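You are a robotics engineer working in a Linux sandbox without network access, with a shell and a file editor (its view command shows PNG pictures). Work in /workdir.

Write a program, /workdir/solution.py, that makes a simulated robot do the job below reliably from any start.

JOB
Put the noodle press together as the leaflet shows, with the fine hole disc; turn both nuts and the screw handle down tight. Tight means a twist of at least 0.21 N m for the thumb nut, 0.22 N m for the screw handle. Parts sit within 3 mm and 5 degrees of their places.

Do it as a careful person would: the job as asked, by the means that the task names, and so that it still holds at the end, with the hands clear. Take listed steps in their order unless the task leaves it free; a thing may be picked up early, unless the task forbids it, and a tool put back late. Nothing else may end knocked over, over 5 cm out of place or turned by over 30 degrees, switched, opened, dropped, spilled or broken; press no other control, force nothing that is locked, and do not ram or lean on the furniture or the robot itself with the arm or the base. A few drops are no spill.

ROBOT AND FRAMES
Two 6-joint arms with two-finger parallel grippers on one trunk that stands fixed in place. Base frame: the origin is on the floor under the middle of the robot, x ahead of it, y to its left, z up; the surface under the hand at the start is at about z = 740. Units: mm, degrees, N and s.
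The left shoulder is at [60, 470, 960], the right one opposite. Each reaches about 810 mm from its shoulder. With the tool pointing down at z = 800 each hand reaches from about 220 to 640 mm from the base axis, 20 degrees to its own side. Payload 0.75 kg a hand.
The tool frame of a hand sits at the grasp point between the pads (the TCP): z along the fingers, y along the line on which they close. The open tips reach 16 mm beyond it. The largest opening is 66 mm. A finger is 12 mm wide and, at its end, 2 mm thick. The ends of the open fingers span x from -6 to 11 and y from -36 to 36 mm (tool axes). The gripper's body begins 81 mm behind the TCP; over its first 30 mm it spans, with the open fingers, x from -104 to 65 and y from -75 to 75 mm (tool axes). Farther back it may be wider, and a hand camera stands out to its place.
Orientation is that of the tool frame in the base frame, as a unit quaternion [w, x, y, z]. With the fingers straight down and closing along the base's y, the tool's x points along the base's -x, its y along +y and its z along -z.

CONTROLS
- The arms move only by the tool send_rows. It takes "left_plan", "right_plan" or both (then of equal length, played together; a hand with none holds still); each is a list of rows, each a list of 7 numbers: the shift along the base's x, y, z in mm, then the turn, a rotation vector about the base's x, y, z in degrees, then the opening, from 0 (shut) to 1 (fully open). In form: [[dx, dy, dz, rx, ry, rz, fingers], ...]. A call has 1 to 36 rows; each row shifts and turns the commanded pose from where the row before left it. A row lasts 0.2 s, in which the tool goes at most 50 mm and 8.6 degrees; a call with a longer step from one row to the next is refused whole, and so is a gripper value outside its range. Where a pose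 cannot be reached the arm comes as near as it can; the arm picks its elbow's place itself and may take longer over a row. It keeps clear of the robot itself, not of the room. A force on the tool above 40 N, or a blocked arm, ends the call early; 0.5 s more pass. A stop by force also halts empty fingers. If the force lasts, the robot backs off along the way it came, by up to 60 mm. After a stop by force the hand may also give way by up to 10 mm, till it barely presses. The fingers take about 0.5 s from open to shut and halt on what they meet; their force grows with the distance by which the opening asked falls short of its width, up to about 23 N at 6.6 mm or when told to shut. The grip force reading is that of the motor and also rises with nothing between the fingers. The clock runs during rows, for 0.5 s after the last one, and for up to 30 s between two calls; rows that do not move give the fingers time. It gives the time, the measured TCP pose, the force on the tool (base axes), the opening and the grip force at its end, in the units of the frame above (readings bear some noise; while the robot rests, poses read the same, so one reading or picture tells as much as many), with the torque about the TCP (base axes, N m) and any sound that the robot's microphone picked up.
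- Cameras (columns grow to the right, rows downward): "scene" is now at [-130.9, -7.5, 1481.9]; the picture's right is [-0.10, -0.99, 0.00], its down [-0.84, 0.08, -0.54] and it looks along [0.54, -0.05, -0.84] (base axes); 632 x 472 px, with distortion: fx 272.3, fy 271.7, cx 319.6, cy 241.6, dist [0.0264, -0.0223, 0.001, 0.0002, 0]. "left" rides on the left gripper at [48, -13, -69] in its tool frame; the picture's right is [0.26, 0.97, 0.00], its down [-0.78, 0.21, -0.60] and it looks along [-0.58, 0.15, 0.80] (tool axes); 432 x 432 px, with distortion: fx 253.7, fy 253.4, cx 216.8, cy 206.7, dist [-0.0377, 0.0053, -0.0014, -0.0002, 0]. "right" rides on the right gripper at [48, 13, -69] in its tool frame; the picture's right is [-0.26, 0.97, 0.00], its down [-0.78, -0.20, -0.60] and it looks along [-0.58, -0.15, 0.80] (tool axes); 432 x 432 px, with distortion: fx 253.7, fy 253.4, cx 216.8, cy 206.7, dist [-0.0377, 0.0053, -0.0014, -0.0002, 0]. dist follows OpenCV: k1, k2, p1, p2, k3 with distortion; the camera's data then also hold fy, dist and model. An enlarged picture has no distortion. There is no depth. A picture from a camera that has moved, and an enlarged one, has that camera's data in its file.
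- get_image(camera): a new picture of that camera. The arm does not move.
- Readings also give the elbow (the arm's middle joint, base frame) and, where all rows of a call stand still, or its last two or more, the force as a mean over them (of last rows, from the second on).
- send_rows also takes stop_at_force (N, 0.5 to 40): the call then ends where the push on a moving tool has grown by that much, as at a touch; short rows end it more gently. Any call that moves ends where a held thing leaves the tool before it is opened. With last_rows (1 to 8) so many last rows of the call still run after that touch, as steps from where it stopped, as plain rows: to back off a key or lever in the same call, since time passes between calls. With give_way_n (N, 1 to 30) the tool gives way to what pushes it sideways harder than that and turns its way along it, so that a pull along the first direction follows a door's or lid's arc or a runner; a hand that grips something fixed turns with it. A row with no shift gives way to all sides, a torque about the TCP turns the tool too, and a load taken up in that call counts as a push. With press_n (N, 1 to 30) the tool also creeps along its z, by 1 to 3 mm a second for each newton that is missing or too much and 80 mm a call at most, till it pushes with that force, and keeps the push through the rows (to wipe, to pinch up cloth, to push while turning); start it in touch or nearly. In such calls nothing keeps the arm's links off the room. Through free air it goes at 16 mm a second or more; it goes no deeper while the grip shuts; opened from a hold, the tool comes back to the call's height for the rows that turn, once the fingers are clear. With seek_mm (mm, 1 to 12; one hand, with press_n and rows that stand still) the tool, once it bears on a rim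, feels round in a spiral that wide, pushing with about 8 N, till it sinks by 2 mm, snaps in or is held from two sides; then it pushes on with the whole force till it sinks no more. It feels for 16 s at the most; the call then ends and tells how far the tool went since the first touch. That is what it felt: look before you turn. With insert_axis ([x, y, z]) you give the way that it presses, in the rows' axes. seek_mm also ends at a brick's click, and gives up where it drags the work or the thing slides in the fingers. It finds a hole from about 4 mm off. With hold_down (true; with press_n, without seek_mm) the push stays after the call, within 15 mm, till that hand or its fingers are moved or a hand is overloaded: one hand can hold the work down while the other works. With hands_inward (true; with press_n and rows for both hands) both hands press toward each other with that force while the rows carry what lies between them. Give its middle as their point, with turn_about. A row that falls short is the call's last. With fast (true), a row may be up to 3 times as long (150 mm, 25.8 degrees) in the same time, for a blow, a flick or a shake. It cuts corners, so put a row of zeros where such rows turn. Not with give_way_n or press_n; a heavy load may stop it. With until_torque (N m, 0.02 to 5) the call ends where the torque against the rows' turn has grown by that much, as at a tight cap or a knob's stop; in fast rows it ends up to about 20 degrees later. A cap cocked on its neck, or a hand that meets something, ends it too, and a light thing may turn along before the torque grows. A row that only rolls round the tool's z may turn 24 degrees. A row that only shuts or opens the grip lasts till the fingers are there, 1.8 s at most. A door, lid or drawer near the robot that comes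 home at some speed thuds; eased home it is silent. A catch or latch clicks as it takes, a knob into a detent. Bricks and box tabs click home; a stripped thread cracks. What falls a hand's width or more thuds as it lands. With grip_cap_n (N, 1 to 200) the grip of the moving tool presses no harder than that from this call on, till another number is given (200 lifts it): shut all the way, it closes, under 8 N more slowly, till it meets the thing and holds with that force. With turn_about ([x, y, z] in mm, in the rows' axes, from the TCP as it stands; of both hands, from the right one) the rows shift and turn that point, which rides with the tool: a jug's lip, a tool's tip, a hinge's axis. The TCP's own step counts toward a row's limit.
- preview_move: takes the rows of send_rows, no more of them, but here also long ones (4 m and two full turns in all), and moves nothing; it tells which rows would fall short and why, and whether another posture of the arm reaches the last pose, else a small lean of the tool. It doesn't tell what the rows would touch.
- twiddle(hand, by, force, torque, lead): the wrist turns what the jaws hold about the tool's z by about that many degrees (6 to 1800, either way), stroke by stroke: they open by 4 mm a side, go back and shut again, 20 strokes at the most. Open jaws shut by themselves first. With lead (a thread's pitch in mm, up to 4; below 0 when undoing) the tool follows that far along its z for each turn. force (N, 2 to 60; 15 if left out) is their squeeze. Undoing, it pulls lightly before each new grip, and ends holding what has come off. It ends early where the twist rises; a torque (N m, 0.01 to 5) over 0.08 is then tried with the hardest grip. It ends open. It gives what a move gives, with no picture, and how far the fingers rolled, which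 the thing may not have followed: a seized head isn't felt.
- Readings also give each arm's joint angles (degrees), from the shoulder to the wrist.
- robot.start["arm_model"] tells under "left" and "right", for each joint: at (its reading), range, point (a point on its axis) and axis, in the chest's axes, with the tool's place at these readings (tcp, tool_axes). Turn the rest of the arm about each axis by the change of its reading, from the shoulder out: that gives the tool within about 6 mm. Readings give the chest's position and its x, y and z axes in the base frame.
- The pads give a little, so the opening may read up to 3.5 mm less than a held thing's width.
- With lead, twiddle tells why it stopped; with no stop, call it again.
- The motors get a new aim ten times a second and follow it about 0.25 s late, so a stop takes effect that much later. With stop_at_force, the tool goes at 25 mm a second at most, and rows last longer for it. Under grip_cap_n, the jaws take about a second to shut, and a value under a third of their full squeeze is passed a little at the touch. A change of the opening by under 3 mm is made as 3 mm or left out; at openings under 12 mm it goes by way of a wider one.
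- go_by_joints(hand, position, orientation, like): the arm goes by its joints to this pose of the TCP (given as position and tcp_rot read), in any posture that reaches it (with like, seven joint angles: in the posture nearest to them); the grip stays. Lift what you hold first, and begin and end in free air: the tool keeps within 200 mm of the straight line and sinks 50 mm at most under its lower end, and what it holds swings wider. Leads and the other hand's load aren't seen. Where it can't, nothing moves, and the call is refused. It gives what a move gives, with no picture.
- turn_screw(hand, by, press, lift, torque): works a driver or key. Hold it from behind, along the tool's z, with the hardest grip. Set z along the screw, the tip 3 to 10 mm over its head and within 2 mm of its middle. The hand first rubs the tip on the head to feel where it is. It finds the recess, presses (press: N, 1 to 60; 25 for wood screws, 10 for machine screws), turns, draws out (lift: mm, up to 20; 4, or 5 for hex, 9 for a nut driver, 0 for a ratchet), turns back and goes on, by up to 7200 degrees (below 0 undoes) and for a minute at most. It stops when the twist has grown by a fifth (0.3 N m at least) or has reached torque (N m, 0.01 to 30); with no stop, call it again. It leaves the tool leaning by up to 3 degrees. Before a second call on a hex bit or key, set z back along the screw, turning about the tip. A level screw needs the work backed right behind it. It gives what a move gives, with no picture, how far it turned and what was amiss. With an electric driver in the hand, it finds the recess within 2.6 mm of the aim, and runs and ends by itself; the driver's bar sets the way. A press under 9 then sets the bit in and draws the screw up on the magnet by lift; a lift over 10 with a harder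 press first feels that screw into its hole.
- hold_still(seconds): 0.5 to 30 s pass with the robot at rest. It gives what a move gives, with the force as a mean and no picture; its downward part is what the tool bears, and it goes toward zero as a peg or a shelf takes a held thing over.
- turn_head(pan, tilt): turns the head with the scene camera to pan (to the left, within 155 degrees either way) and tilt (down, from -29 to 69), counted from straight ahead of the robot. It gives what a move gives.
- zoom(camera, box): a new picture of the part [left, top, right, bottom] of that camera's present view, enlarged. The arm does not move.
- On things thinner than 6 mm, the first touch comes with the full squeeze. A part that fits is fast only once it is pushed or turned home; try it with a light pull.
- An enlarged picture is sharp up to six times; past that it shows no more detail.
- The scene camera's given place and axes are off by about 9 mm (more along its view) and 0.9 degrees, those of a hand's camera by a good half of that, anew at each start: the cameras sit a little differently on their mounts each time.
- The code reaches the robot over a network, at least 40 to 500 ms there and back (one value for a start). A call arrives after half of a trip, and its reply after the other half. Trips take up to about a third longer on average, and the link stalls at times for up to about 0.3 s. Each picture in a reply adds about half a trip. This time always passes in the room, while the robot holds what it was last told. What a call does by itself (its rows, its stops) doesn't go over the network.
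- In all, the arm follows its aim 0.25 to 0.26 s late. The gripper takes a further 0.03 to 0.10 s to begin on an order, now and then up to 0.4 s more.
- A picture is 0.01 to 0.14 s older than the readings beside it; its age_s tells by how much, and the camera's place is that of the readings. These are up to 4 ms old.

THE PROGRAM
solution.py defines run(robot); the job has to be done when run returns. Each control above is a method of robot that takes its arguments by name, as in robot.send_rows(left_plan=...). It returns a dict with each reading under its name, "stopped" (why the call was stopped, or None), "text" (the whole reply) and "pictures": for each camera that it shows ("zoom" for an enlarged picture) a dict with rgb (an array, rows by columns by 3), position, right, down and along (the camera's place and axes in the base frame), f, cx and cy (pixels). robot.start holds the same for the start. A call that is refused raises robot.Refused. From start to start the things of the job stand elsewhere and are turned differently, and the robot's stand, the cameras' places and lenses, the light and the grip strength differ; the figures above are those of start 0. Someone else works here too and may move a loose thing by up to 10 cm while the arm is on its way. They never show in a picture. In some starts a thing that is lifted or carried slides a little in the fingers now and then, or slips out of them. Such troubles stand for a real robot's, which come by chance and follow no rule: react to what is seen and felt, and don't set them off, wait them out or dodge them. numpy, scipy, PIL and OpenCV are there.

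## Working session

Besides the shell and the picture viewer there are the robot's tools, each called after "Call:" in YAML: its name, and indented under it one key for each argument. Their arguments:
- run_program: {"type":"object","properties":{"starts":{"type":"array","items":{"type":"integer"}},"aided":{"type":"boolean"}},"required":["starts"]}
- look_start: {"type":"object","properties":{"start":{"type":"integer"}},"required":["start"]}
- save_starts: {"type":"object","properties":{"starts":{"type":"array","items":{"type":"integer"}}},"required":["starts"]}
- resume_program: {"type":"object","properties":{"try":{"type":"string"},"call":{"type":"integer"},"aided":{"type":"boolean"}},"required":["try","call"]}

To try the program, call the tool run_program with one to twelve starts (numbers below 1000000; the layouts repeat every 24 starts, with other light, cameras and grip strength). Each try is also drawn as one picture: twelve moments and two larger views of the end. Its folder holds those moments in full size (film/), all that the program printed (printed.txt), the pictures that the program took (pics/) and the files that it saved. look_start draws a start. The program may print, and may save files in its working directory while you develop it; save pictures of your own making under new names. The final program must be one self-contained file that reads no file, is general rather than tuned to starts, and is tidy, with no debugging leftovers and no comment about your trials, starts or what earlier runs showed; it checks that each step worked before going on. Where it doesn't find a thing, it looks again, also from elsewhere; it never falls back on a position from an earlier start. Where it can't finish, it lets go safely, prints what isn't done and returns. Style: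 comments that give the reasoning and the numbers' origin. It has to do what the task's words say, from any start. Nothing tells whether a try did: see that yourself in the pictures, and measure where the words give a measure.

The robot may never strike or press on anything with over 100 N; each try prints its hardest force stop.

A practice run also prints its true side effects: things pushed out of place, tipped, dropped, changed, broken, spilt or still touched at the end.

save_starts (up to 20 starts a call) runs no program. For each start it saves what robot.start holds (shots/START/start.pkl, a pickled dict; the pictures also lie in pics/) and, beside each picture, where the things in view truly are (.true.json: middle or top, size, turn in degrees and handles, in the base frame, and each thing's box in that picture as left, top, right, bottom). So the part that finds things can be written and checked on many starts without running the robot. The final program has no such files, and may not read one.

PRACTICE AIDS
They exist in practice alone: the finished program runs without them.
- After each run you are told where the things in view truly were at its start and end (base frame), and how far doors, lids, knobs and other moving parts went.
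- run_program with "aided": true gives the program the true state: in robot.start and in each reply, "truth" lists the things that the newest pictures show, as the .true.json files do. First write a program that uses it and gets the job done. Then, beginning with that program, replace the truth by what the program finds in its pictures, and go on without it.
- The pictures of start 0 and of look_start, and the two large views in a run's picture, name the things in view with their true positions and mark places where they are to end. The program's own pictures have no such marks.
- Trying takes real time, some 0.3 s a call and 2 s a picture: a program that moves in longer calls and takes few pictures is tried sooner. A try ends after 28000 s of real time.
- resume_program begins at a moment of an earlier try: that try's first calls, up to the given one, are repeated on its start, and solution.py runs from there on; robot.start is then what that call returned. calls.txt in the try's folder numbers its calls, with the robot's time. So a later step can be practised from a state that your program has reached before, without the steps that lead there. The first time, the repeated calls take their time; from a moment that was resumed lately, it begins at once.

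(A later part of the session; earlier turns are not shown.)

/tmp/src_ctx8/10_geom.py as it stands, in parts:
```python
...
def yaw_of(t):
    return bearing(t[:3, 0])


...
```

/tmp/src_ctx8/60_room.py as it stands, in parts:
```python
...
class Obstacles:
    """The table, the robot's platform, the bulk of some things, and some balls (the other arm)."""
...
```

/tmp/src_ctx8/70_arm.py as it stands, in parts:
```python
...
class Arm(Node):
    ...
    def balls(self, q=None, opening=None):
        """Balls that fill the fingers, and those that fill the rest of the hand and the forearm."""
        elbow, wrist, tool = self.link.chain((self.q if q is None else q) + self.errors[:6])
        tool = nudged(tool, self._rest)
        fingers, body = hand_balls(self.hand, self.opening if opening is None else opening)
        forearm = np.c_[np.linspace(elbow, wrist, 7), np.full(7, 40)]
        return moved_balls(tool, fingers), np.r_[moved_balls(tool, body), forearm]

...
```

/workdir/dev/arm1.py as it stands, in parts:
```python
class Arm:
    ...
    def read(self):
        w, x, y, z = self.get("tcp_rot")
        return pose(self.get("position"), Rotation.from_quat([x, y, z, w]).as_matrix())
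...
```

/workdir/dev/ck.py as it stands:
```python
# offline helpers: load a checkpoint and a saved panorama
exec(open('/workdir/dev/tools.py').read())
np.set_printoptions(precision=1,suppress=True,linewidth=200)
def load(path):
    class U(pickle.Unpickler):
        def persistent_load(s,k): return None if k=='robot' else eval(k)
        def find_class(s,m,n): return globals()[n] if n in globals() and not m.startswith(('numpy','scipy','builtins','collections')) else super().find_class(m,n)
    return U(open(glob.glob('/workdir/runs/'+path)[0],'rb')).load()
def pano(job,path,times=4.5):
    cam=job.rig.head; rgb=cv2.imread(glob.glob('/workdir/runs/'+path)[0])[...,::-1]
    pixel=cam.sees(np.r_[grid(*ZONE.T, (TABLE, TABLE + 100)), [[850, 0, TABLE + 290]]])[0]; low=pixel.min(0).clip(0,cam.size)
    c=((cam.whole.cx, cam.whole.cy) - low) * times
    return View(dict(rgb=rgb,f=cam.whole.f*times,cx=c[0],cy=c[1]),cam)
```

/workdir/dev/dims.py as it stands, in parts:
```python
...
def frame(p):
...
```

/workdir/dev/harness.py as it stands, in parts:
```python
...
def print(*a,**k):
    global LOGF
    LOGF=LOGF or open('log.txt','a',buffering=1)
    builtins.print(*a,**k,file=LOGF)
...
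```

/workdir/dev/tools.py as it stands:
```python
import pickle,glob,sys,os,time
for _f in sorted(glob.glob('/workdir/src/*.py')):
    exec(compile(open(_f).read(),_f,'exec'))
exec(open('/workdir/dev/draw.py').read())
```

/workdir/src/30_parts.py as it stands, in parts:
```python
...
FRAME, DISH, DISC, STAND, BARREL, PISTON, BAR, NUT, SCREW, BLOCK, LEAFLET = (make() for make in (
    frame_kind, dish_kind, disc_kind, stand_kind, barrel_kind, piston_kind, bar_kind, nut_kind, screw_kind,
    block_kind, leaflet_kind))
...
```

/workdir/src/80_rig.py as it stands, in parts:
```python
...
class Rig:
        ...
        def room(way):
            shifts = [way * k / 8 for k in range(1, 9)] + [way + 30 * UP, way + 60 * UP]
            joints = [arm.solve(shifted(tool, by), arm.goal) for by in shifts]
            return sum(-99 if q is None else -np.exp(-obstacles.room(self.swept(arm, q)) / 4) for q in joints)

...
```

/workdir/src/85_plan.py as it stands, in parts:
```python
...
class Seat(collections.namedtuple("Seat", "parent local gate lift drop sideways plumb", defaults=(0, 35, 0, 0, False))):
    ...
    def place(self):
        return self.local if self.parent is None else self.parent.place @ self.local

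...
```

```bash
cd /workdir && grep -n "" runs/040_start9/log.txt | sed -n '/WOKE/,$p' | cut -c1-190 | head -150
```

```text
50:[40 t=65] WOKE near 271.0 missing []
51:    [56] scene sees frame   ok sc 0.77 n 626 sur 0.8 d [ 1.6  0.3 -1.5 -0.1 -0.1 -0.2] err [-0.3 -2.2 -0. ] tilt 0.0/0
52:    [56] scene sees bar     ok sc 0.96 n 278 sur 0.2 d [ 0.6 -0.2 -1.1  0.   0.  -0. ] err [ 1.7 -1.6  6.1] tilt 0.0/0
53:    [56] scene sees dish    ok sc 0.81 n 287 sur 1.5 d [-1.8 -0.6  2.2  0.  -0.  -3.9] err [-4.  -2.7  0.5] tilt 0.0/0
54:    [56] scene sees screw   ok sc 0.69 n 135 sur 0.1 d [ 0.1 -0.1 -0.4 -0.  -0.   0.1] err [ 0.4 -3.8 -0.4] tilt 93.0/93
55:    [56] scene sees barrel  ok sc 0.83 n 123 sur 0.2 d [-0.8 -0.4  0.7  0.   0.   2.5] err [-3.5 -1.3  0. ] tilt 0.0/0
56:    [56] scene sees block   ok sc 0.88 n 174 sur 0.5 d [-0.7  0.7  1.8  0.   0.  -0. ]
57:    [56] scene sees piston  ok sc 0.61 n 139 sur 0.1 d [ 0.5 -0.  -0.2 -0.  -0.  -0. ] err [ 0.7 -3.6 -5.5] tilt 0.0/0
58:    [56] scene sees disc    ok sc 0.96 n 60 sur 0.1 d [ 0.2  0.3 -0.2 -0.   0.   1.9] err [  -2.3 -103.9    0.5] tilt 0.0/0
59:    [56] scene sees disc    ok sc 0.94 n 59 sur 0.1 d [ 0.2  0.2 -0.4  0.   0.   2.3] err [-3.  -4.1  0.5] tilt 0.0/0
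60:    [56] scene sees first nut ok sc 0.95 n 42 sur 0.0 d [-0.1 -0.1 -0.1  0.   0.  -0. ] err [ 2.  -0.4  1.9] tilt 0.0/0
61:    [56] scene sees second nut ok sc 0.84 n 49 sur 0.0 d [-0.1 -0.  -0.   0.   0.  -0. ] err [ 1.9 -2.6  1.9] tilt 0.0/0
62:[56 t=70] PICK first nut right from [ 625.  -307.4  740. ] tilt 10 w 29.7 back False
63:    [59] right sees first nut ok sc 0.77 n 161 sur 2.3 d [-3.5 -0.9 -1.7  0.   0.1  7.6] err [-0.8 -1.   1.9] tilt 0.0/0
64:    [61] right sees first nut ok sc 0.85 n 148 sur 3.4 d [ 1.5  0.2 -3.1 -0.   0.2 -4.8] err [ 0.4 -1.1  1.9] tilt 0.1/0
65:    settle right in 1: [-0.3  0.2  0.7  0.3  0.  -0.3]
66:    [63] right sees first nut ok sc 0.82 n 150 sur 0.4 d [ 0.2 -0.  -0.5 -0.   0.1 -0.4] err [ 0.5 -1.1  1.9] tilt 0.1/0
67:[66 t=89]   grasped right 27.8 33.3
68:    [68] right sees first nut ok sc 0.80 n 123 sur 0.6 d [-0.4 -1.1  0.1 -0.1  0.3 -0. ] err [ 0.8 -1.3  2.2] tilt 0.8/0
69:[68 t=91]   picked 27.8 33.0 in hand [ 0.2 -0.2  0.1 -0.   0.2 -0.3]
70:flip 9.052021390981121 [ 400.    0. 1000.]
71:    [70] right sees first nut ok sc 0.74 n 123 sur 8.5 d [ 2.5  1.5 -1.  -0.2 -0.2 -0.3] err [-0.1 -4.8  5.6] tilt 57.9/57
72:    [74] left sees first nut ok sc 0.87 n 219 sur 6.3 d [-5.8  1.3 -6.5  0.5 -0.  -0.5] err [-2.8 -4.2  3.2] tilt 58.1/58
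73:  !! stop at call 75 send_rows stopped in row 5 (left hand): the force on the tool passed its limit at 40 N (the readings are from after the stop); the commanded pose is now the measured 
74:[75 t=113] TROUBLE the left hand met something
75:flip failed the left hand met something
76:[75 t=113]   PUT ASIDE
77:[75 t=113] LAY first nut [ 455.7 -385.   740. ]
78:    [77] right sees first nut ok sc 0.83 n 119 sur 0.5 d [ 0.5 -0.  -0.5 -0.5 -0.7 -0. ] err [-0.7 -1.5 -0.7] tilt 0.3/1
79:    push short [ 0.2 -0.4 -0.9] [-3.4, -0.4, 10.2]
80:    push short [-1.4 -0.6 -5.4] [-4.6, -0.5, 17.3]
81:[80 t=125]   let go first nut None tilt 0.7 tool None
82:    [84] right sees first nut ok sc 0.78 n 149 sur 4.0 d [-0.6 -0.2 -3.4  0.   0.   0.1] err [-0.1 -0.2  1.9] tilt 0.0/0
83:    [101] scene sees frame   ok sc 0.80 n 636 sur 14.5 d [  2.8 -11.7  -2.2   0.1  -0.3   3.8] err [-2.1  6.6 -0.1] tilt 0.2/0
84:    [101] scene sees bar     ok sc 0.96 n 279 sur 0.3 d [ 0.7 -0.1 -1.4  0.   0.  -0. ] err [-0.9 -0.1  6.1] tilt 0.0/0
85:    [101] scene sees dish    ok sc 0.87 n 288 sur 1.6 d [-2.5 -1.1  3.3  0.  -0.   0.1] err [-5.5 -0.9  0.5] tilt 0.0/0
86:    [101] scene sees screw   ok sc 0.68 n 135 sur 0.0 d [ 0.1 -0.  -0.4 -0.   0.   0. ] err [-2.  -2.1 -0.4] tilt 93.0/93
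87:    [101] scene sees barrel  ok sc 0.84 n 122 sur 0.3 d [-1.3 -0.4  1.  -0.   0.  -2.2] err [-5.2 -0.1  0. ] tilt 0.0/0
88:    [101] scene sees block   ok sc 0.88 n 174 sur 0.4 d [-0.8  0.7  1.6  0.   0.  -0. ]
89:    [101] scene sees piston  ok sc 0.63 n 139 sur 0.0 d [ 0.1 -0.  -0.1 -0.  -0.   0.1] err [-1.4 -1.7 -5.5] tilt 0.0/0
90:    [101] scene sees disc    ok sc 0.93 n 60 sur 0.1 d [ 0.4  0.4 -0.3 -0.   0.  -0. ] err [  -4.  -101.9    0.5] tilt 0.0/0
91:    [101] scene sees disc    ok sc 0.90 n 59 sur 0.0 d [ 0.2  0.2 -0.5 -0.   0.  -0. ] err [-4.5 -2.   0.5] tilt 0.0/0
92:    [101] scene sees first nut ok sc 0.90 n 46 sur 0.0 d [ 0.2 -0.2 -0.1  0.   0.   0. ] err [-0.3 -0.1  1.9] tilt 0.0/0
93:    [101] scene sees second nut ok sc 0.91 n 49 sur 0.0 d [-0.1  0.1 -0.1  0.   0.  -0. ] err [-0.7 -0.8  1.9] tilt 0.0/0
94:[101 t=137] PICK first nut right from [ 456.7 -384.1  740. ] tilt 0 w 29.7 back False
95:    [104] right sees first nut ok sc 0.74 n 162 sur 1.5 d [-0.8  0.2 -1.9  0.   0.2  0.1] err [-0.4 -0.   1.9] tilt 0.1/0
96:    [106] right sees first nut ok sc 0.75 n 160 sur 0.4 d [ 0.4  0.  -0.5  0.   0.1 -0.1] err [-0.2 -0.   1.8] tilt 0.1/0
97:    settle right in 2: [ 0.1 -0.7  0.  -0.1  0.1 -0.1]
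98:    [109] right sees first nut ok sc 0.77 n 159 sur 0.4 d [-0.1  0.3 -0.4 -0.   0.1 -0. ] err [-0.4  0.2  1.8] tilt 0.1/0
99:[112 t=158]   grasped right 29.0 33.0
100:    [114] right sees first nut ok sc 0.63 n 146 sur 0.5 d [ 0.6 -0.9 -0.  -0.   0.2  0. ] err [-0.1 -0.4  1.8] tilt 0.9/1
101:[114 t=160]   picked 29.0 33.2 in hand [-1.3 -0.2 -0.8  0.2  0.2 -0.1]
102:flip 9.05716641864675 [ 400.    0. 1000.]
103:    [116] right sees first nut ok sc 0.58 n 147 sur 0.0 d [ 0.1  0.  -0.   0.1 -0.2 -0.1] err [-1.2 -3.7  5.8] tilt 49.8/50
104:    [119] left sees first nut ok sc 0.85 n 217 sur 3.3 d [-3.1  1.2 -2.2 -0.1 -0.7 -1. ] err [-2.4 -3.5  4.6] tilt 50.5/50
105:    [121] left sees first nut ok sc 0.83 n 219 sur 1.3 d [ 0.1 -0.3  0.5  0.1 -0.1 -0.2] err [-2.1 -3.6  4.8] tilt 50.6/50
106:    settle left in 7: [ 0.1  0.9 -0.4  0.1  0.3 -0. ]
107:    [129] left sees first nut ok sc 0.85 n 206 sur 0.2 d [ 0.3 -0.2 -0.   0.1  0.   0.2] err [-2.4 -3.8  4. ] tilt 50.6/50
108:[132 t=205]   grasped left 27.8 33.0
109:    [135] left sees first nut ok sc 0.88 n 182 sur 0.3 d [-0.2 -0.4  0.5  0.3  0.   0.3] err [-2.4 -4.   5.4] tilt 50.8/50
110:lay flipped 0.6280214025467589 [391.  -0. 756.]
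111:[136 t=212] LAY first nut [391.  -0. 756.]
112:  !! stop at call 137 send_rows stopped in row 26 (left hand): the force on the tool passed its limit at 47 N (the readings are from after the stop); the commanded pose is now the measur
113:[137 t=219] TROUBLE the left hand met something
114:flip failed the left hand met something
115:== checkpoint 137 flipped t=219 cpu=44
116:    [153] scene sees frame   NO sc 0.17 n 632 sur 3.4 d [-1.5 -1.9 -0.6  0.  -0.  -0.2] err [42.8 37.  -0.1] tilt 0.2/0
117:    [153] scene sees bar     ok sc 0.97 n 278 sur 0.2 d [ 0.7 -0.2 -1.2  0.   0.  -0. ] err [-1.   0.4  6.1] tilt 0.0/0
118:    [153] scene sees dish    ok sc 0.87 n 288 sur 1.3 d [-2. -1.  3.  0. -0.  0.] err [-5.7 -0.7  0.5] tilt 0.1/0
119:    [153] scene sees screw   ok sc 0.66 n 135 sur 0.0 d [ 0.2 -0.1 -0.5 -0.   0.  -0. ] err [-2.1 -1.7 -0.5] tilt 93.0/93
120:    [153] scene sees barrel  ok sc 0.84 n 122 sur 0.1 d [-1.  -0.3  1.   0.   0.  -0. ] err [-5.5  0.2  0. ] tilt 0.0/0
121:    [153] scene sees block   ok sc 0.87 n 174 sur 0.4 d [-0.8  0.6  1.6  0.   0.  -0. ]
122:    [153] scene sees piston  ok sc 0.64 n 139 sur 0.0 d [ 0.2 -0.  -0.1 -0.  -0.   0. ] err [-1.4 -1.3 -5.5] tilt 0.1/0
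123:    [153] scene sees disc    ok sc 0.90 n 60 sur 0.1 d [ 0.3  0.2 -0.4 -0.   0.  -1.3] err [  -4.1 -101.6    0.5] tilt 0.0/0
124:    [153] scene sees disc    ok sc 0.90 n 59 sur 0.0 d [ 0.3  0.1 -0.5 -0.   0.  -0.2] err [-4.6 -1.7  0.5] tilt 0.0/0
125:    [153] scene sees second nut ok sc 0.87 n 49 sur 0.0 d [-0.1  0.1 -0.   0.   0.  -0. ] err [-0.7 -0.5  1.9] tilt 0.0/0
126:    [153] scene sees frame   ok sc 0.82 n 593 sur 1.8 d [ 3.1 -0.  -3.4 -0.  -0.   0. ] err [-1.6  0.  -0. ] tilt 0.0/0
127:[153 t=225] first nut found upside down True
128:[153 t=225] TURN OVER first nut
129:[153 t=225] PICK first nut left from [ 284.3  459.7 1112.8] tilt 4 w 29.7 back True
130:[153 t=225]   picked 27.8 32.9 in hand [-0.  0.  0.  0.  0.  0.]
131:    [155] left sees first nut ok sc 0.78 n 199 sur 11.0 d [ 0.2  0.2 -0.8  5.3 -4.5 -0.4] err [-3.5 -2.3  2.8] tilt 57.3/58
132:    [159] right sees first nut ok sc 0.68 n 149 sur 1.4 d [ 2.   0.5  0.7  0.5 -0.1  0.7] err [-1.5 -2.9  3.9] tilt 57.6/58
133:    [161] right sees first nut ok sc 0.72 n 153 sur 1.4 d [-0.5 -0.6  0.3  0.3  0.1  0.7] err [-1.6 -3.5  4.1] tilt 57.7/58
134:    settle right in 1: [-0.3 -0.1  0.  -0.  -0.2  0.1]
135:    [163] right sees first nut ok sc 0.78 n 149 sur 1.0 d [-0.1 -0.1  0.5  0.1 -0.   0.3] err [-1.6 -3.6  3.6] tilt 57.8/58
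136:    settle right in 1: [0.2 0.4 0.9 0.2 0.1 0.2]
137:    [165] right sees first nut ok sc 0.78 n 147 sur 0.4 d [ 0.1 -0.4  0.1  0.   0.   0.3] err [-1.8 -3.8  3.7] tilt 57.8/58
138:[168 t=259]   grasped right 29.0 33.2
139:    [171] right sees first nut ok sc 0.81 n 152 sur 1.2 d [-0.6 -0.9  0.2  1.   0.1  1.1] err [-2.6 -3.1  4. ] tilt 58.8/58
140:[172 t=269]   turned over [ 0.2 -0.4 20.6] 178.62623543112016
141:[172 t=269] held right [ 0.2 -0.4 -0.9  0.6 -1.2  0.3]
142:[172 t=269]   PUT ASIDE
143:[172 t=269] LAY first nut [ 455.7 -385.   740. ]
144:    [174] right sees first nut ok sc 0.65 n 150 sur 0.2 d [ 0.3 -0.  -0.4 -0.  -0.4 -0. ] err [-0.3  0.1  0.1] tilt 0.3/0
145:    push short [-1.4  0.4 -1.8] [-6.0, 0.1, 6.1]
146:    push short [-2.4 -0.  -6.6] [-8.5, -0.9, 12.9]
147:[177 t=279]   let go first nut None tilt 0.3 tool None
148:    [181] right sees first nut ok sc 0.75 n 159 sur 1.9 d [-0.1  0.1 -2.1  0.   0.2 -0.1] err [-0.8  0.1  1.9] tilt 0.0/0
149:    [197] scene sees frame   ok sc 0.82 n 593 sur 1.5 d [ 2.1 -0.  -3.2 -0.  -0.  -0. ] err [-1.5 -0.  -0. ] tilt 0.0/0
150:    [197] scene sees bar     ok sc 0.97 n 279 sur 0.2 d [ 0.7 -0.3 -1.  -0.   0.  -0. ] err [-0.9  0.3  6.1] tilt 0.0/0
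151:    [197] scene sees dish    ok sc 0.86 n 288 sur 1.4 d [-2.1 -1.   3.   0.  -0.   0.1] err [-5.8 -0.6  0.6] tilt 0.1/0
152:    [197] scene sees screw   ok sc 0.67 n 136 sur 0.0 d [ 0.2 -0.1 -0.4 -0.   0.  -0. ] err [-2.1 -1.8 -0.5] tilt 93.0/93
153:    [197] scene sees barrel  ok sc 0.85 n 122 sur 0.2 d [-1.  -0.3  1.  -0.   0.  -0. ] err [-5.5  0.3  0. ] tilt 0.0/0
154:    [197] scene sees block   ok sc 0.87 n 174 sur 0.5 d [-0.9  0.6  1.7  0.   0.   0. ]
155:    [197] scene sees piston  ok sc 0.64 n 139 sur 0.0 d [ 0.1 -0.  -0.1 -0.  -0.   0.1] err [-1.4 -1.4 -5.5] tilt 0.1/0
156:    [197] scene sees disc    ok sc 0.90 n 60 sur 0.1 d [ 0.3  0.2 -0.5 -0.   0.   0.3] err [  -4.1 -101.5    0.5] tilt 0.0/0
157:    [197] scene sees disc    ok sc 0.92 n 59 sur 0.0 d [ 0.3  0.2 -0.5  0.   0.   0.2] err [-4.6 -1.7  0.5] tilt 0.0/0
158:    [197] scene sees first nut ok sc 0.92 n 47 sur 0.2 d [ 0.7 -0.8  0.1 -0.   0.   0. ] err [-0.5 -0.3  1.9] tilt 0.0/0
159:    [197] scene sees second nut ok sc 0.86 n 49 sur 0.0 d [ 0. -0. -0.  0.  0.  0.] err [-0.8 -0.4  1.9] tilt 0.0/0
160:[197 t=287] PICK bar right from [ 532.9 -235.5  740. ] tilt 0 w 30 back False
161:    [200] right sees bar     ok sc 0.80 n 328 sur 1.9 d [-1.1  1.8  0.3  0.4  0.1  0.5] err [-1.5  0.9  6.1] tilt 0.1/0
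162:    [202] right sees bar     ok sc 0.84 n 321 sur 0.2 d [ 0.2  0.2 -0.2  0.1  0.1 -0. ] err [-1.3  1.   6.1] tilt 0.2/0
163:    settle right in 4: [-0.4 -0.5 -0.7  0.1 -0.  -0. ]
164:    [207] right sees bar     ok sc 0.83 n 317 sur 0.1 d [-0.   0.1 -0.1  0.1  0.1 -0. ] err [-1.3  1.   6.1] tilt 0.2/0
165:[210 t=314]   grasped right 29.8 32.9
166:    [213] right sees bar     ok sc 0.87 n 316 sur 0.4 d [ 0.2  0.2 -0.3  0.3  0.9  0.2] err [-1.   0.2  6.4] tilt 1.0/0
167:[213 t=317]   picked 29.8 33.0 in hand [ 0.2 -0.   0.2 -0.8 -0.3  0.2]
168:flip 12.631925094472825 [ 400.    0. 1000.]
169:    [215] right sees bar     ok sc 0.83 n 317 sur 0.1 d [ 0.1  0.2 -0.2  0.1 -0.   0.2] err [-4.2 -4.1  8.2] tilt 50.0/50
170:    [219] left sees bar     ok sc 0.86 n 291 sur 2.3 d [-1.6 -1.9 -1.9  0.6  0.3 -0.5] err [-3.7 -5.7  7.2] tilt 50.1/50
171:    [221] left sees bar     ok sc 0.87 n 290 sur 0.3 d [ 0.4  0.3  0.2 -0.  -0.1 -0.2] err [-3.5 -5.5  7.2] tilt 50.1/50
172:    settle left in 2: [-0.2  0.5  0.2 -0.1  0.1  0.1]
173:    [224] left sees bar     ok sc 0.85 n 281 sur 1.1 d [ 0.5 -0.   0.3 -0.1 -0.1 -0.2] err [-3.3 -5.5  7.4] tilt 50.2/50
174:[226 t=352] TROUBLE the fingers missed the bar
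175:flip failed the fingers missed the bar
176:[227 t=353]   PUT ASIDE
177:[227 t=353] LAY bar [ 526. -455.  740.]
178:    [229] right sees bar     ok sc 0.87 n 316 sur 0.2 d [0.3 0.3 0.1 0.  0.  0.1] err [ 0.6 -1.   2.8] tilt 0.7/2
179:    push short [-0.3  0.  -1. ] [-10.9, 0.3, -0.7]
180:    push short [-1.3  0.2 -5.7] [-10.5, -0.2, 8.0]
181:[232 t=364]   let go bar None tilt 0.1 tool None
182:    [236] right sees bar     ok sc 0.95 n 317 sur 4.3 d [ 0.2  0.1 -3.1  0.1  0.3 -0.4] err [-0.4 -0.1  6.1] tilt 0.0/0
183:    [253] scene sees frame   ok sc 0.83 n 593 sur 1.5 d [ 2.1  0.  -3.2 -0.  -0.  -0. ] err [-1.1  0.2 -0.1] tilt 0.0/0
184:    [253] scene sees bar     ok sc 0.97 n 285 sur 0.6 d [ 1.1 -0.6 -1.3  0.   0.  -0.4] err [-0.3 -0.1  6.1] tilt 0.1/0
185:    [253] scene sees dish    ok sc 0.88 n 287 sur 1.3 d [-1.9 -0.9  2.9  0.  -0.   0. ] err [-5.  -0.4  0.6] tilt 0.2/0
186:    [253] scene sees screw   ok sc 0.67 n 136 sur 0.0 d [ 0.3 -0.  -0.4 -0.   0.  -0. ] err [-2.  -1.5 -0.5] tilt 93.0/93
187:    [253] scene sees barrel  ok sc 0.83 n 122 sur 0.2 d [-0.9 -0.3  1.1 -0.   0.  -0. ] err [-4.9  0.3  0. ] tilt 0.0/0
188:    [253] scene sees block   ok sc 0.87 n 174 sur 0.4 d [-0.8  0.6  1.5  0.   0.  -0. ]
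189:    [253] scene sees piston  ok sc 0.64 n 139 sur 0.0 d [ 0.2 -0.  -0.1 -0.  -0.   0. ] err [-1.3 -1.  -5.5] tilt 0.1/0
190:    [253] scene sees disc    ok sc 0.91 n 60 sur 0.0 d [ 0.2  0.1 -0.3  0.   0.   0. ] err [  -3.5 -101.     0.5] tilt 0.0/0
191:    [253] scene sees disc    ok sc 0.88 n 59 sur 0.0 d [ 0.3  0.1 -0.4  0.   0.  -0. ] err [-3.9 -1.3  0.5] tilt 0.0/0
192:    [253] scene sees first nut ok sc 0.90 n 47 sur 0.0 d [ 0.2 -0.2 -0.1  0.   0.   0. ] err [-0.5 -0.5  1.9] tilt 0.0/0
193:    [253] scene sees second nut ok sc 0.89 n 49 sur 0.0 d [ 0.1 -0.  -0.   0.   0.   0. ] err [-0.7 -0.3  1.9] tilt 0.0/0
194:[253 t=377] PICK bar right from [ 527.7 -455.1  740. ] tilt 0 w 30 back False
195:    [256] right sees bar     ok sc 0.96 n 325 sur 2.8 d [-0.2  0.1 -2.4  0.1  0.2  0.4] err [-0.3 -0.   6.1] tilt 0.1/0
196:    [258] right sees bar     ok sc 0.95 n 322 sur 0.2 d [ 0.3  0.  -0.3  0.   0.   0. ] err [-0.1  0.   6.1] tilt 0.1/0
197:    settle right in 1: [ 0.4 -0.2  0.8  0.2  0.1 -0.3]
198:    [260] right sees bar     ok sc 0.94 n 320 sur 0.3 d [ 0.1 -0.  -0.3  0.   0.   0. ] err [-0.1 -0.   6.1] tilt 0.1/0
199:    settle right in 3: [-0.2 -0.4 -0.1 -0.2 -0.1 -0.1]
```

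View /workdir/runs/040_start9/film.png

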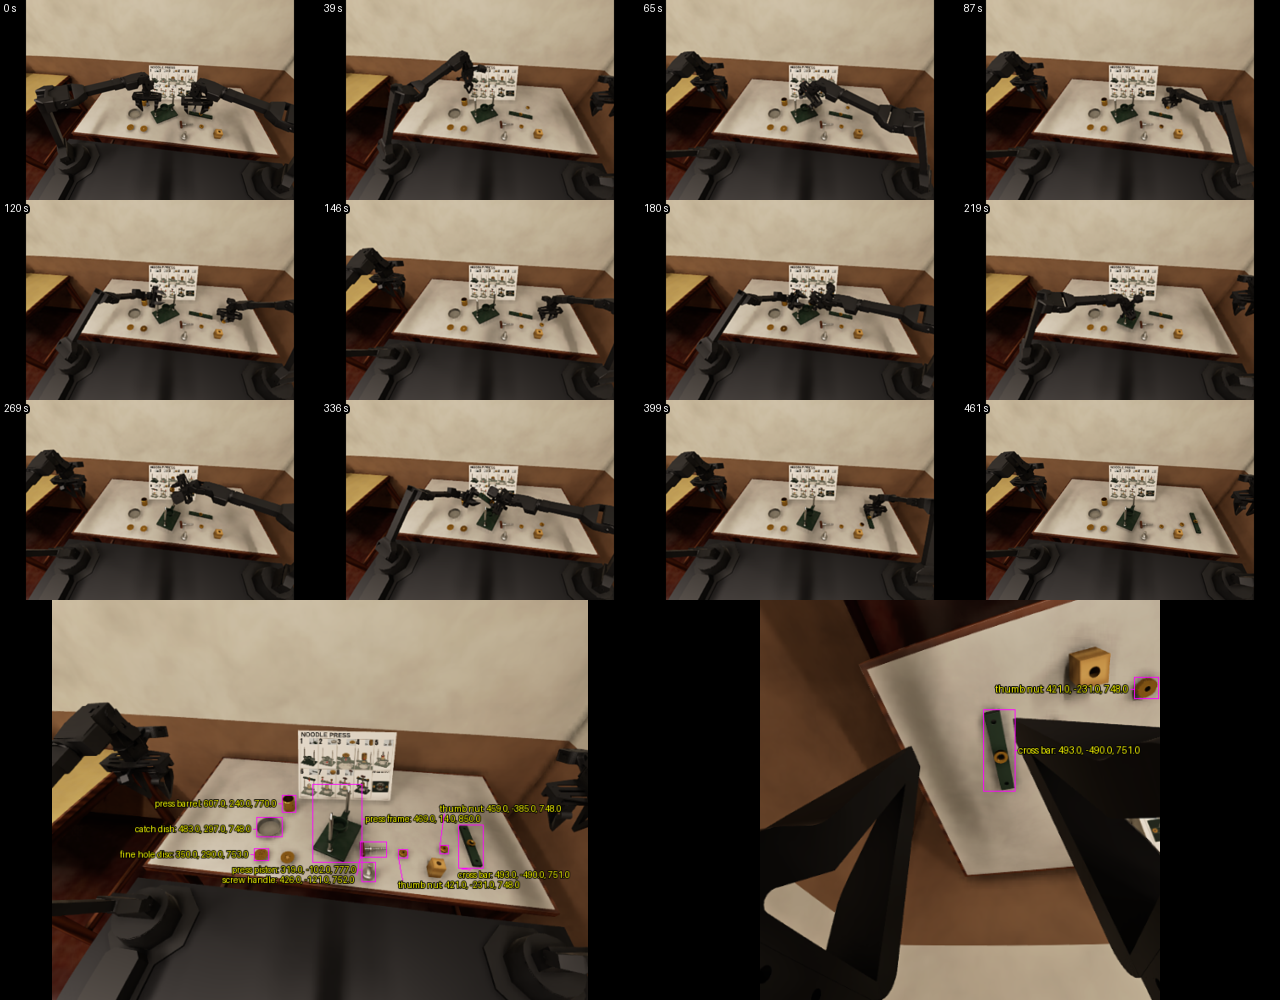

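```bash
cd /workdir && grep -E '^\[(73|74|75|76|132|133|134|135|136|137|138|225|226|227),' runs/040_start9/readings.txt; cat > /tmp/t.py <<'EOF'
exec(open('/workdir/dev/ck.py').read())
job=load('040_start9/ck_137.pkl'); rig=job.rig; A=rig.arms[0]
print(job.frame.place[:3,3],yaw_of(job.frame.place),A.q,A.place[:3,3])
ob=Obstacles([(FRAME,job.frame.place)])
f,b=A.balls()
print([round(ob.room(x[None],table=False,enough=200)) for x in b]); print(b)
EOF
python /tmp/t.py; ls runs/040_start9/film; sed -n 130,140p runs/040_start9/calls.txt | cut -c1-300
```

```text
[73, 110.8, "left", 17, [433.7, 63.9, 972.6], [27.1, 56.7, 0.0, 65.0, 100.6, 103.5, 17.0], [-23.6, 23.7, 17.7], [2.02, 0.52, 1.36], 46.8, 2.6, null]
[75, 112.6, "left", 5, [424.3, 43.4, 971.2], [29.5, 55.6, 0.0, 67.5, 102.6, 99.9, 11.1], [-2.5, 0.8, 1.0], [0.11, 0.04, 0.22], 46.1, 0.0, "stopped in row 5 (left hand): the force on the tool passed its limit at 40 N (the readings are from after the stop); the commanded pose is now the measured one"]
[76, 120.3, "right", 34, [456.9, -389.2, 803.0], [12.1, 21.8, 0.0, 114.2, -1.9, 35.3, 29.6], [1.1, 1.0, 2.6], [0.04, -0.1, 0.01], 27.8, 33.1, null]
[132, 204.7, "left", 4, [394.2, 9.7, 972.3], [34.5, 56.1, 0.0, 68.0, 106.1, 98.8, 34.1], [5.4, 3.0, -0.9], [0.27, 0.38, 0.08], 27.8, 33.0, null]
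[133, 205.8, "right", 2, [412.3, -13.0, 999.1], [53.2, 16.6, 0.0, 93.3, -6.9, 20.6, 74.4], [-1.0, -1.8, -2.1], [0.11, -0.1, 0.03], 42.0, 0.0, null]
[134, 208.4, "right", 10, [386.3, -39.7, 1034.4], [53.9, 7.9, 0.0, 98.8, -7.1, 23.7, 74.9], [5.4, 7.2, 0.2], [0.17, -0.07, 0.02], 42.0, 0.1, null]
[136, 212.5, "right", 16, [282.7, -468.1, 1109.8], [0.2, -25.0, 0.0, 104.9, 0.4, 100.1, 0.1], [6.0, 1.7, 3.6], [-0.04, -0.17, -0.04], 42.0, 0.1, null]
[137, 218.7, "left", 28, [378.2, -10.7, 882.2], [55.8, 34.8, 0.0, 75.7, 2.5, 47.4, -5.8], [-5.7, 3.5, 2.1], [-0.59, -1.1, 0.59], 27.8, 33.2, "stopped in row 26 (left hand): the force on the tool passed its limit at 47 N (the readings are from after the stop); the commanded pose is now the measured one"]
[138, 225.2, "left", 29, [283.6, 469.2, 1120.1], [0.6, -25.4, 0.0, 103.3, -0.5, 100.7, -0.3], [5.5, -0.8, 2.8], [-0.05, -0.19, -0.02], 27.8, 32.9, null]
[225, 345.9, "left", 5, [394.1, 14.9, 976.6], [33.3, 48.8, 0.0, 75.3, 100.1, 91.4, 33.9], [1.8, -0.5, -5.1], [-0.03, 0.02, -0.24], 44.9, 0.1, null]
[226, 351.8, "left", 2, [394.5, 14.8, 977.6], [33.3, 48.7, 0.0, 74.9, 99.7, 91.3, 34.2], [-0.3, 2.6, -5.1], [-0.09, 0.11, -0.04], 40.3, 32.7, null]
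[227, 353.1, "left", 2, [394.9, 14.4, 979.2], [33.3, 48.6, 0.0, 74.7, 99.8, 91.3, 34.2], [-0.2, 0.3, -3.1], [0.1, -0.01, 0.02], 52.3, 0.1, null]
[512.2  50.9 740. ] -53.240702573930285 [-55.9  34.8  75.8  -2.5  47.3   5.6] [380.5  -6.7 884.6]
[175, 158, 141, 124, 107, 90, 74, 59, 159, 154, 136, 118, 101, 83, 65, 48, 127, 113, 134, 138, 129, 95, 111, 125, 200, 200, 200, 200, 182, 148, 123]
[[ 324.7  -22.4  984.4   17. ]
 [ 339.8  -13.1  983.3   17. ]
 [ 354.8   -3.8  982.1   17. ]
 [ 369.9    5.4  981.    17. ]
 [ 384.9   14.7  979.9   17. ]
 [ 400.    24.   978.7   17. ]
 [ 415.    33.3  977.6   17. ]
 [ 430.1   42.6  976.5   17. ]
 [ 308.5    2.5  972.5   17. ]
 [ 323.5   11.7  971.4   17. ]
 [ 338.6   21.   970.2   17. ]
 [ 353.6   30.3  969.1   17. ]
 [ 368.7   39.6  968.    17. ]
 [ 383.7   48.9  966.9   17. ]
 [ 398.8   58.2  965.7   17. ]
 [ 413.8   67.4  964.6   17. ]
 [ 327.    57.7  952.5   17. ]
 [ 350.1   52.3  963.5   14. ]
 [ 411.7  -39.2 1032.4   27. ]
 [ 401.1  -20.8 1042.2   27. ]
 [ 386.3    1.5 1028.3   20. ]
 [ 365.7   32.4 1008.    38. ]
 [ 356.6   50.8 1037.5   33. ]
 [ 351.5   62.9 1069.9   38. ]
 [ 187.5  292.1 1174.    40. ]
 [ 214.8  254.1 1156.5   40. ]
 [ 242.1  216.  1139.    40. ]
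 [ 269.4  178.  1121.4   40. ]
 [ 296.7  139.9 1103.9   40. ]
 [ 323.9  101.9 1086.4   40. ]
 [ 351.2   63.8 1068.9   40. ]]
00_0s.png
01_39s.png
02_65s.png
03_87s.png
04_120s.png
05_146s.png
06_180s.png
07_219s.png
08_269s.png
09_336s.png
10_399s.png
11_461s.png
130 202.0 s send_rows
131 203.3 s send_rows
132 204.7 s send_rows
133 205.8 s send_rows
134 208.4 s send_rows
135 208.5 s zoom
136 212.5 s send_rows
137 218.7 s send_rows
138 225.2 s send_rows
139 225.3 s zoom
140 225.5 s zoom
```

```bash
cd /workdir && sed -n '/PICK bar/,$p' runs/040_start4/log.txt | grep -v "scene sees" | cut -c1-200 | head -50; echo ======; sed -n '200,240p' runs/040_start9/log.txt | grep -v "scene sees"| cut -c1-250; echo =====;  sed -n '/WOKE/,$p' runs/040_start3/log.txt | grep -v "scene sees" | cut -c1-200 | head -60
```

```text
[175 t=272] PICK bar right from [ 462.1 -529.7  740. ] tilt 0 w 30 back False
    [178] right sees bar     NO sc 0.26 n 439 sur 33.2 d [  6.6 -14.1   1.2  -0.3  -0.4   0.3] err [20.1 59.3  6.1] tilt 0.0/0
    [179] right sees bar     NO sc 0.05 n 418 sur 2.6 d [  9.7 -13.6   0.2  -0.   -0.    0.2] err [24.1 74.3  6.1] tilt 0.0/0
    [180] right sees bar     NO sc 0.12 n 411 sur 7.3 d [  1.6 -27.8   1.1  -0.7   0.1  -1.1] err [24.1 74.3  6.1] tilt 0.0/0
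[180 t=282]   FORGET bar [ 462.1 -529.7  740. ]
[180 t=282] TROUBLE the bar is not where it was
flip failed the bar is not where it was
[197 t=288] PICK bar right from [ 444.2 -604.5  740. ] tilt 0 w 30 back False
    [200] right sees bar     ok sc 0.92 n 338 sur 1.6 d [-1.7  2.9  1.4  0.1  0.   0. ] err [5.5 1.  6.1] tilt 0.0/0
    [202] right sees bar     ok sc 0.97 n 331 sur 0.2 d [ 0.1 -0.2  0.3  0.   0.  -0. ] err [5.6 0.9 6.1] tilt 0.0/0
    settle right in 1: [-0.1  0.2  0.6  0.  -0.   0.1]
    [204] right sees bar     ok sc 0.97 n 329 sur 0.0 d [ 0.1  0.   0.1  0.   0.  -0. ] err [5.7 0.9 6.1] tilt 0.0/0
[207 t=310]   grasped right 29.7 32.7
    [209] right sees bar     ok sc 0.91 n 328 sur 0.2 d [-0.2  0.5 -0.4  0.6 -0.   0. ] err [6.  1.6 5.5] tilt 0.8/0
[209 t=312]   picked 29.7 33.3 in hand [-0.5 -0.   0.1 -0.5 -0.4  0.1]
flip 12.414355067971865 [ 400.    0. 1000.]
    [211] right sees bar     ok sc 0.88 n 322 sur 12.0 d [ 1.6  0.9 -3.1 -0.1  0.2  0.2] err [ 0.3 -1.3  4.8] tilt 49.2/50
    [215] left sees bar     ok sc 0.82 n 287 sur 2.9 d [-2.  -2.1  1.6  0.7  0.3 -0. ] err [-1.  -3.1  5.5] tilt 49.3/50
    [217] left sees bar     ok sc 0.81 n 289 sur 0.2 d [-0.2  0.1  0.1 -0.1  0.1  0.1] err [-1.2 -3.2  5.5] tilt 49.4/50
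    settle left in 3: [ 0.4  0.4 -0.2 -0.   0.3 -0.1]
    [221] left sees bar     ok sc 0.82 n 290 sur 0.2 d [ 0.2  0.2  0.  -0.1  0.1 -0.1] err [-1.  -2.1  4.7] tilt 49.3/50
[223 t=349] TROUBLE the fingers missed the bar
flip failed the fingers missed the bar
== checkpoint 223 flipped t=349 cpu=61
[242 t=363] bar found upside down False
[242 t=363] PICK bar right from [ 283.7 -464.9 1095.3] tilt 2 w 30 back False
[242 t=363]   picked 29.7 32.9 in hand [ 0. -0.  0.  0.  0.  0.]
[242 t=363] held right [ 1.1  0.2  3.1 -0.9 -0.3  0. ]
[242 t=363]   PUT ASIDE
[242 t=363] LAY bar [ 440. -455.  740.]
    [244] right sees bar     ok sc 0.93 n 322 sur 0.1 d [ 0.1 -0.2 -0.3  0.1  0.1 -0. ] err [4.2 1.3 6.9] tilt 0.4/1
    push short [-0.7 -0.9 -4.3] [-1.6, 0.2, 12.9]
[246 t=375]   let go bar None tilt 0.2 tool None
    [250] right sees bar     ok sc 0.97 n 329 sur 0.1 d [-0.5  0.   0.5  0.   0.  -0. ] err [4.5 0.9 6.1] tilt 0.0/0
lay first nut; turnover first nut; lay first nut; !180 the bar is not where it was; !223 the fingers missed the bar; lay bar
[251 t=383] END cpu 63 rss 315 pending ['dish', 'disc', 'barrel', 'piston', 'bar', 'first nut', 'second nut', 'screw']
======
    [264] right sees bar     ok sc 0.93 n 319 sur 0.1 d [ 0.  -0.1 -0.1  0.   0.  -0. ] err [-0.1 -0.1  6. ] tilt 0.1/0
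[267 t=403]   grasped right 29.8 33.4
  !! stop at call 268 send_rows stopped in row 6 (right hand): the held thing left the tool; the commanded pose is now the measured one
[268 t=406]   FORGET bar [ 529.3 -455.6  767.3]
[268 t=406] TROUBLE a thing slipped out of the fingers
flip failed a thing slipped out of the fingers
== checkpoint 268 flipped t=406 cpu=59
[285 t=410] bar found upside down False
[285 t=410] PICK bar right from [ 524.8 -453.5  740. ] tilt 0 w 30 back False
    [289] right sees bar     ok sc 0.95 n 329 sur 2.6 d [-0.2 -0.1 -2.3  0.   0.2  0.3] err [-0.2 -0.6  6.1] tilt 0.0/0
    [291] right sees bar     ok sc 0.94 n 323 sur 0.3 d [ 0.1  0.3 -0.3  0.   0.   0. ] err [-0.1 -0.4  6.1] tilt 0.1/0
    settle right in 2: [ 0.5 -0.3  0.5 -0.1  0.1 -0. ]
    [294] right sees bar     ok sc 0.94 n 320 sur 0.3 d [ 0.3  0.2 -0.2  0.   0.   0. ] err [ 0.1 -0.3  6.1] tilt 0.1/0
    settle right in 3: [ 0.4  0.4 -0.1 -0.  -0.2  0. ]
    [298] right sees bar     ok sc 0.93 n 319 sur 0.1 d [ 0.2 -0.   0.   0.   0.   0. ] err [ 0.2 -0.3  6.1] tilt 0.1/0
[301 t=444]   grasped right 29.8 33.1
    [304] right sees bar     ok sc 0.89 n 318 sur 0.1 d [ 0.3 -0.1 -0.   0.3 -0.3 -0. ] err [1.  0.2 6.2] tilt 0.5/1
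[304 t=447]   picked 29.8 33.3 in hand [-1.5 -0.2 -0.3 -0.2 -0.4  0.1]
[304 t=447] held right [-1.5 -0.2 -0.3 -0.2 -0.4  0.1]
[304 t=447]   PUT ASIDE
[304 t=447] LAY bar [ 491. -490.  740.]
    [306] right sees bar     ok sc 0.88 n 318 sur 0.0 d [ 0.1  0.  -0.1  0.1 -0.   0. ] err [ 0.4 -1.   5. ] tilt 0.3/1
    push short [-2.5 -0.2 -2.7] [-10.8, 1.6, 5.0]
[308 t=453]   let go bar None tilt 0.5 tool None
    [312] right sees bar     ok sc 0.95 n 320 sur 1.3 d [ 0.2 -0.2 -1.4  0.   0.1  0.3] err [0.8 0.  6.1] tilt 0.0/0
!75 the left hand met something; lay first nut; lay first nut; !137 the left hand met something; turnover first nut; lay first nut; !226 the fingers missed the bar; lay bar; !268 a thing slipped out of the fingers; lay bar
[313 t=461] END cpu 66 rss 278 pending ['dish', 'disc', 'barrel', 'piston', 'bar', 'first nut', 'second nut', 'screw']
=====
[45 t=86] WOKE near 289.0 missing []
[66 t=94] PICK first nut right from [326.7 -40.7 740. ] tilt 0 w 29.7 back False
    [69] right sees first nut ok sc 0.77 n 160 sur 0.4 d [-0.6 -0.9 -1.  -0.1 -0.  -0. ] err [-0.6 -2.2  1.9] tilt 0.0/0
    [71] right sees first nut ok sc 0.77 n 156 sur 0.1 d [ 0.1 -0.2 -0.2 -0.  -0.   0. ] err [-0.5 -2.4  1.9] tilt 0.0/0
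    settle right in 5: [0.1 0.2 1.1 0.  0.  0.1]
    [77] right sees first nut ok sc 0.79 n 152 sur 0.1 d [-0.1  0.  -0.1 -0.1  0.   0. ] err [-0.5 -2.3  1.9] tilt 0.0/0
[80 t=142]   grasped right 28.1 28.1
    [82] right sees first nut ok sc 0.76 n 123 sur 0.3 d [ 0.6  0.4 -0.3 -0.3 -0.3 -0. ] err [-0.5 -2.7  1.8] tilt 0.4/0
[82 t=144]   picked 28.1 27.3 in hand [ 2.  -0.3  1.8  0.5  0.6  0.1]
flip 9.392264925393704 [ 400.    0. 1100.]
    [84] right sees first nut ok sc 0.81 n 122 sur 0.0 d [ 0.  -0.2  0.1 -0.2 -0.  -0.2] err [-1.5 -4.5  3.3] tilt 50.0/50
    [88] left sees first nut ok sc 0.77 n 226 sur 1.4 d [ 0.5  2.1 -0.7  0.2  0.7  0.9] err [-3.1 -2.7  2.1] tilt 50.0/50
    [90] left sees first nut ok sc 0.85 n 218 sur 0.4 d [ 0.  -0.5  0.2  0.1 -0.1  0.1] err [-2.9 -3.   2.6] tilt 50.1/50
    settle left in 3: [-0.5  0.1 -1.   0.1  0.   0. ]
    [94] left sees first nut ok sc 0.78 n 208 sur 0.1 d [ 0.1 -0.2 -0.   0.   0.   0.1] err [-2.9 -3.1  2.4] tilt 50.3/50
[97 t=186]   grasped left 28.8 28.0
    [100] left sees first nut ok sc 0.81 n 203 sur 0.1 d [ 0.4  0.1 -0.2 -0.4  0.  -0.4] err [-2.3 -3.1  2.4] tilt 50.1/50
lay flipped inf [ 449. -400.  756.]
[101 t=198] LAY first nut [ 449. -400.  756.]
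[101 t=198] TROUBLE the left hand cannot reach that far
flip failed the left hand cannot reach that far
[101 t=198]   PUT ASIDE
[101 t=198] SETDOWN first nut
    push short [0.1 1.  1.4] [3.9, -0.9, 1.4]
    push short [0.3 1.3 1. ] [3.6, -0.9, 1.7]
    push short [0.3 1.5 1. ] [2.8, 0.0, 2.5]
    push short [0.7 1.3 1.5] [3.3, -0.8, 2.4]
    push short [ 0.7  1.5 -0. ] [-0.3, 1.0, 7.4]
    push short [-0.4  1.8 -4.6] [-2.0, 0.6, 10.4]
    push short [-0.1  1.8 -6.2] [-4.6, 2.7, 13.3]
[111 t=230]   let go first nut None tilt 159.7 tool None
[114 t=238]   FORGET first nut [577.6 347.4 756.3]
Traceback (most recent call last):
  File "solution.py", line 3031, in run
    try: job.recover(True); job.survey(); flip(job,t); break
                                          ~~~~^^^^^^^
  File "solution.py", line 3001, in flip
    _,A,g=min(((c,a,g) for c,a,g in Planner(rig,t).options(rig.arms) if g.width!=28),key=rating); B=rig.other(A)
          ~~~^^^^^^^^^^^^^^^^^^^^^^^^^^^^^^^^^^^^^^^^^^^^^^^^^^^^^^^^^^^^^^^^^^^^^^^^^^^^^^^^^^^
ValueError: min() iterable argument is empty

== checkpoint 135 CRASH t=245 cpu=45
lay first nut; !101 the left hand cannot reach that far; SETDOWN first nut
[135 t=245] END cpu 45 rss 327 pending ['dish', 'disc', 'barrel', 'piston', 'bar', 'first nut', 'second nut', 'screw']
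```

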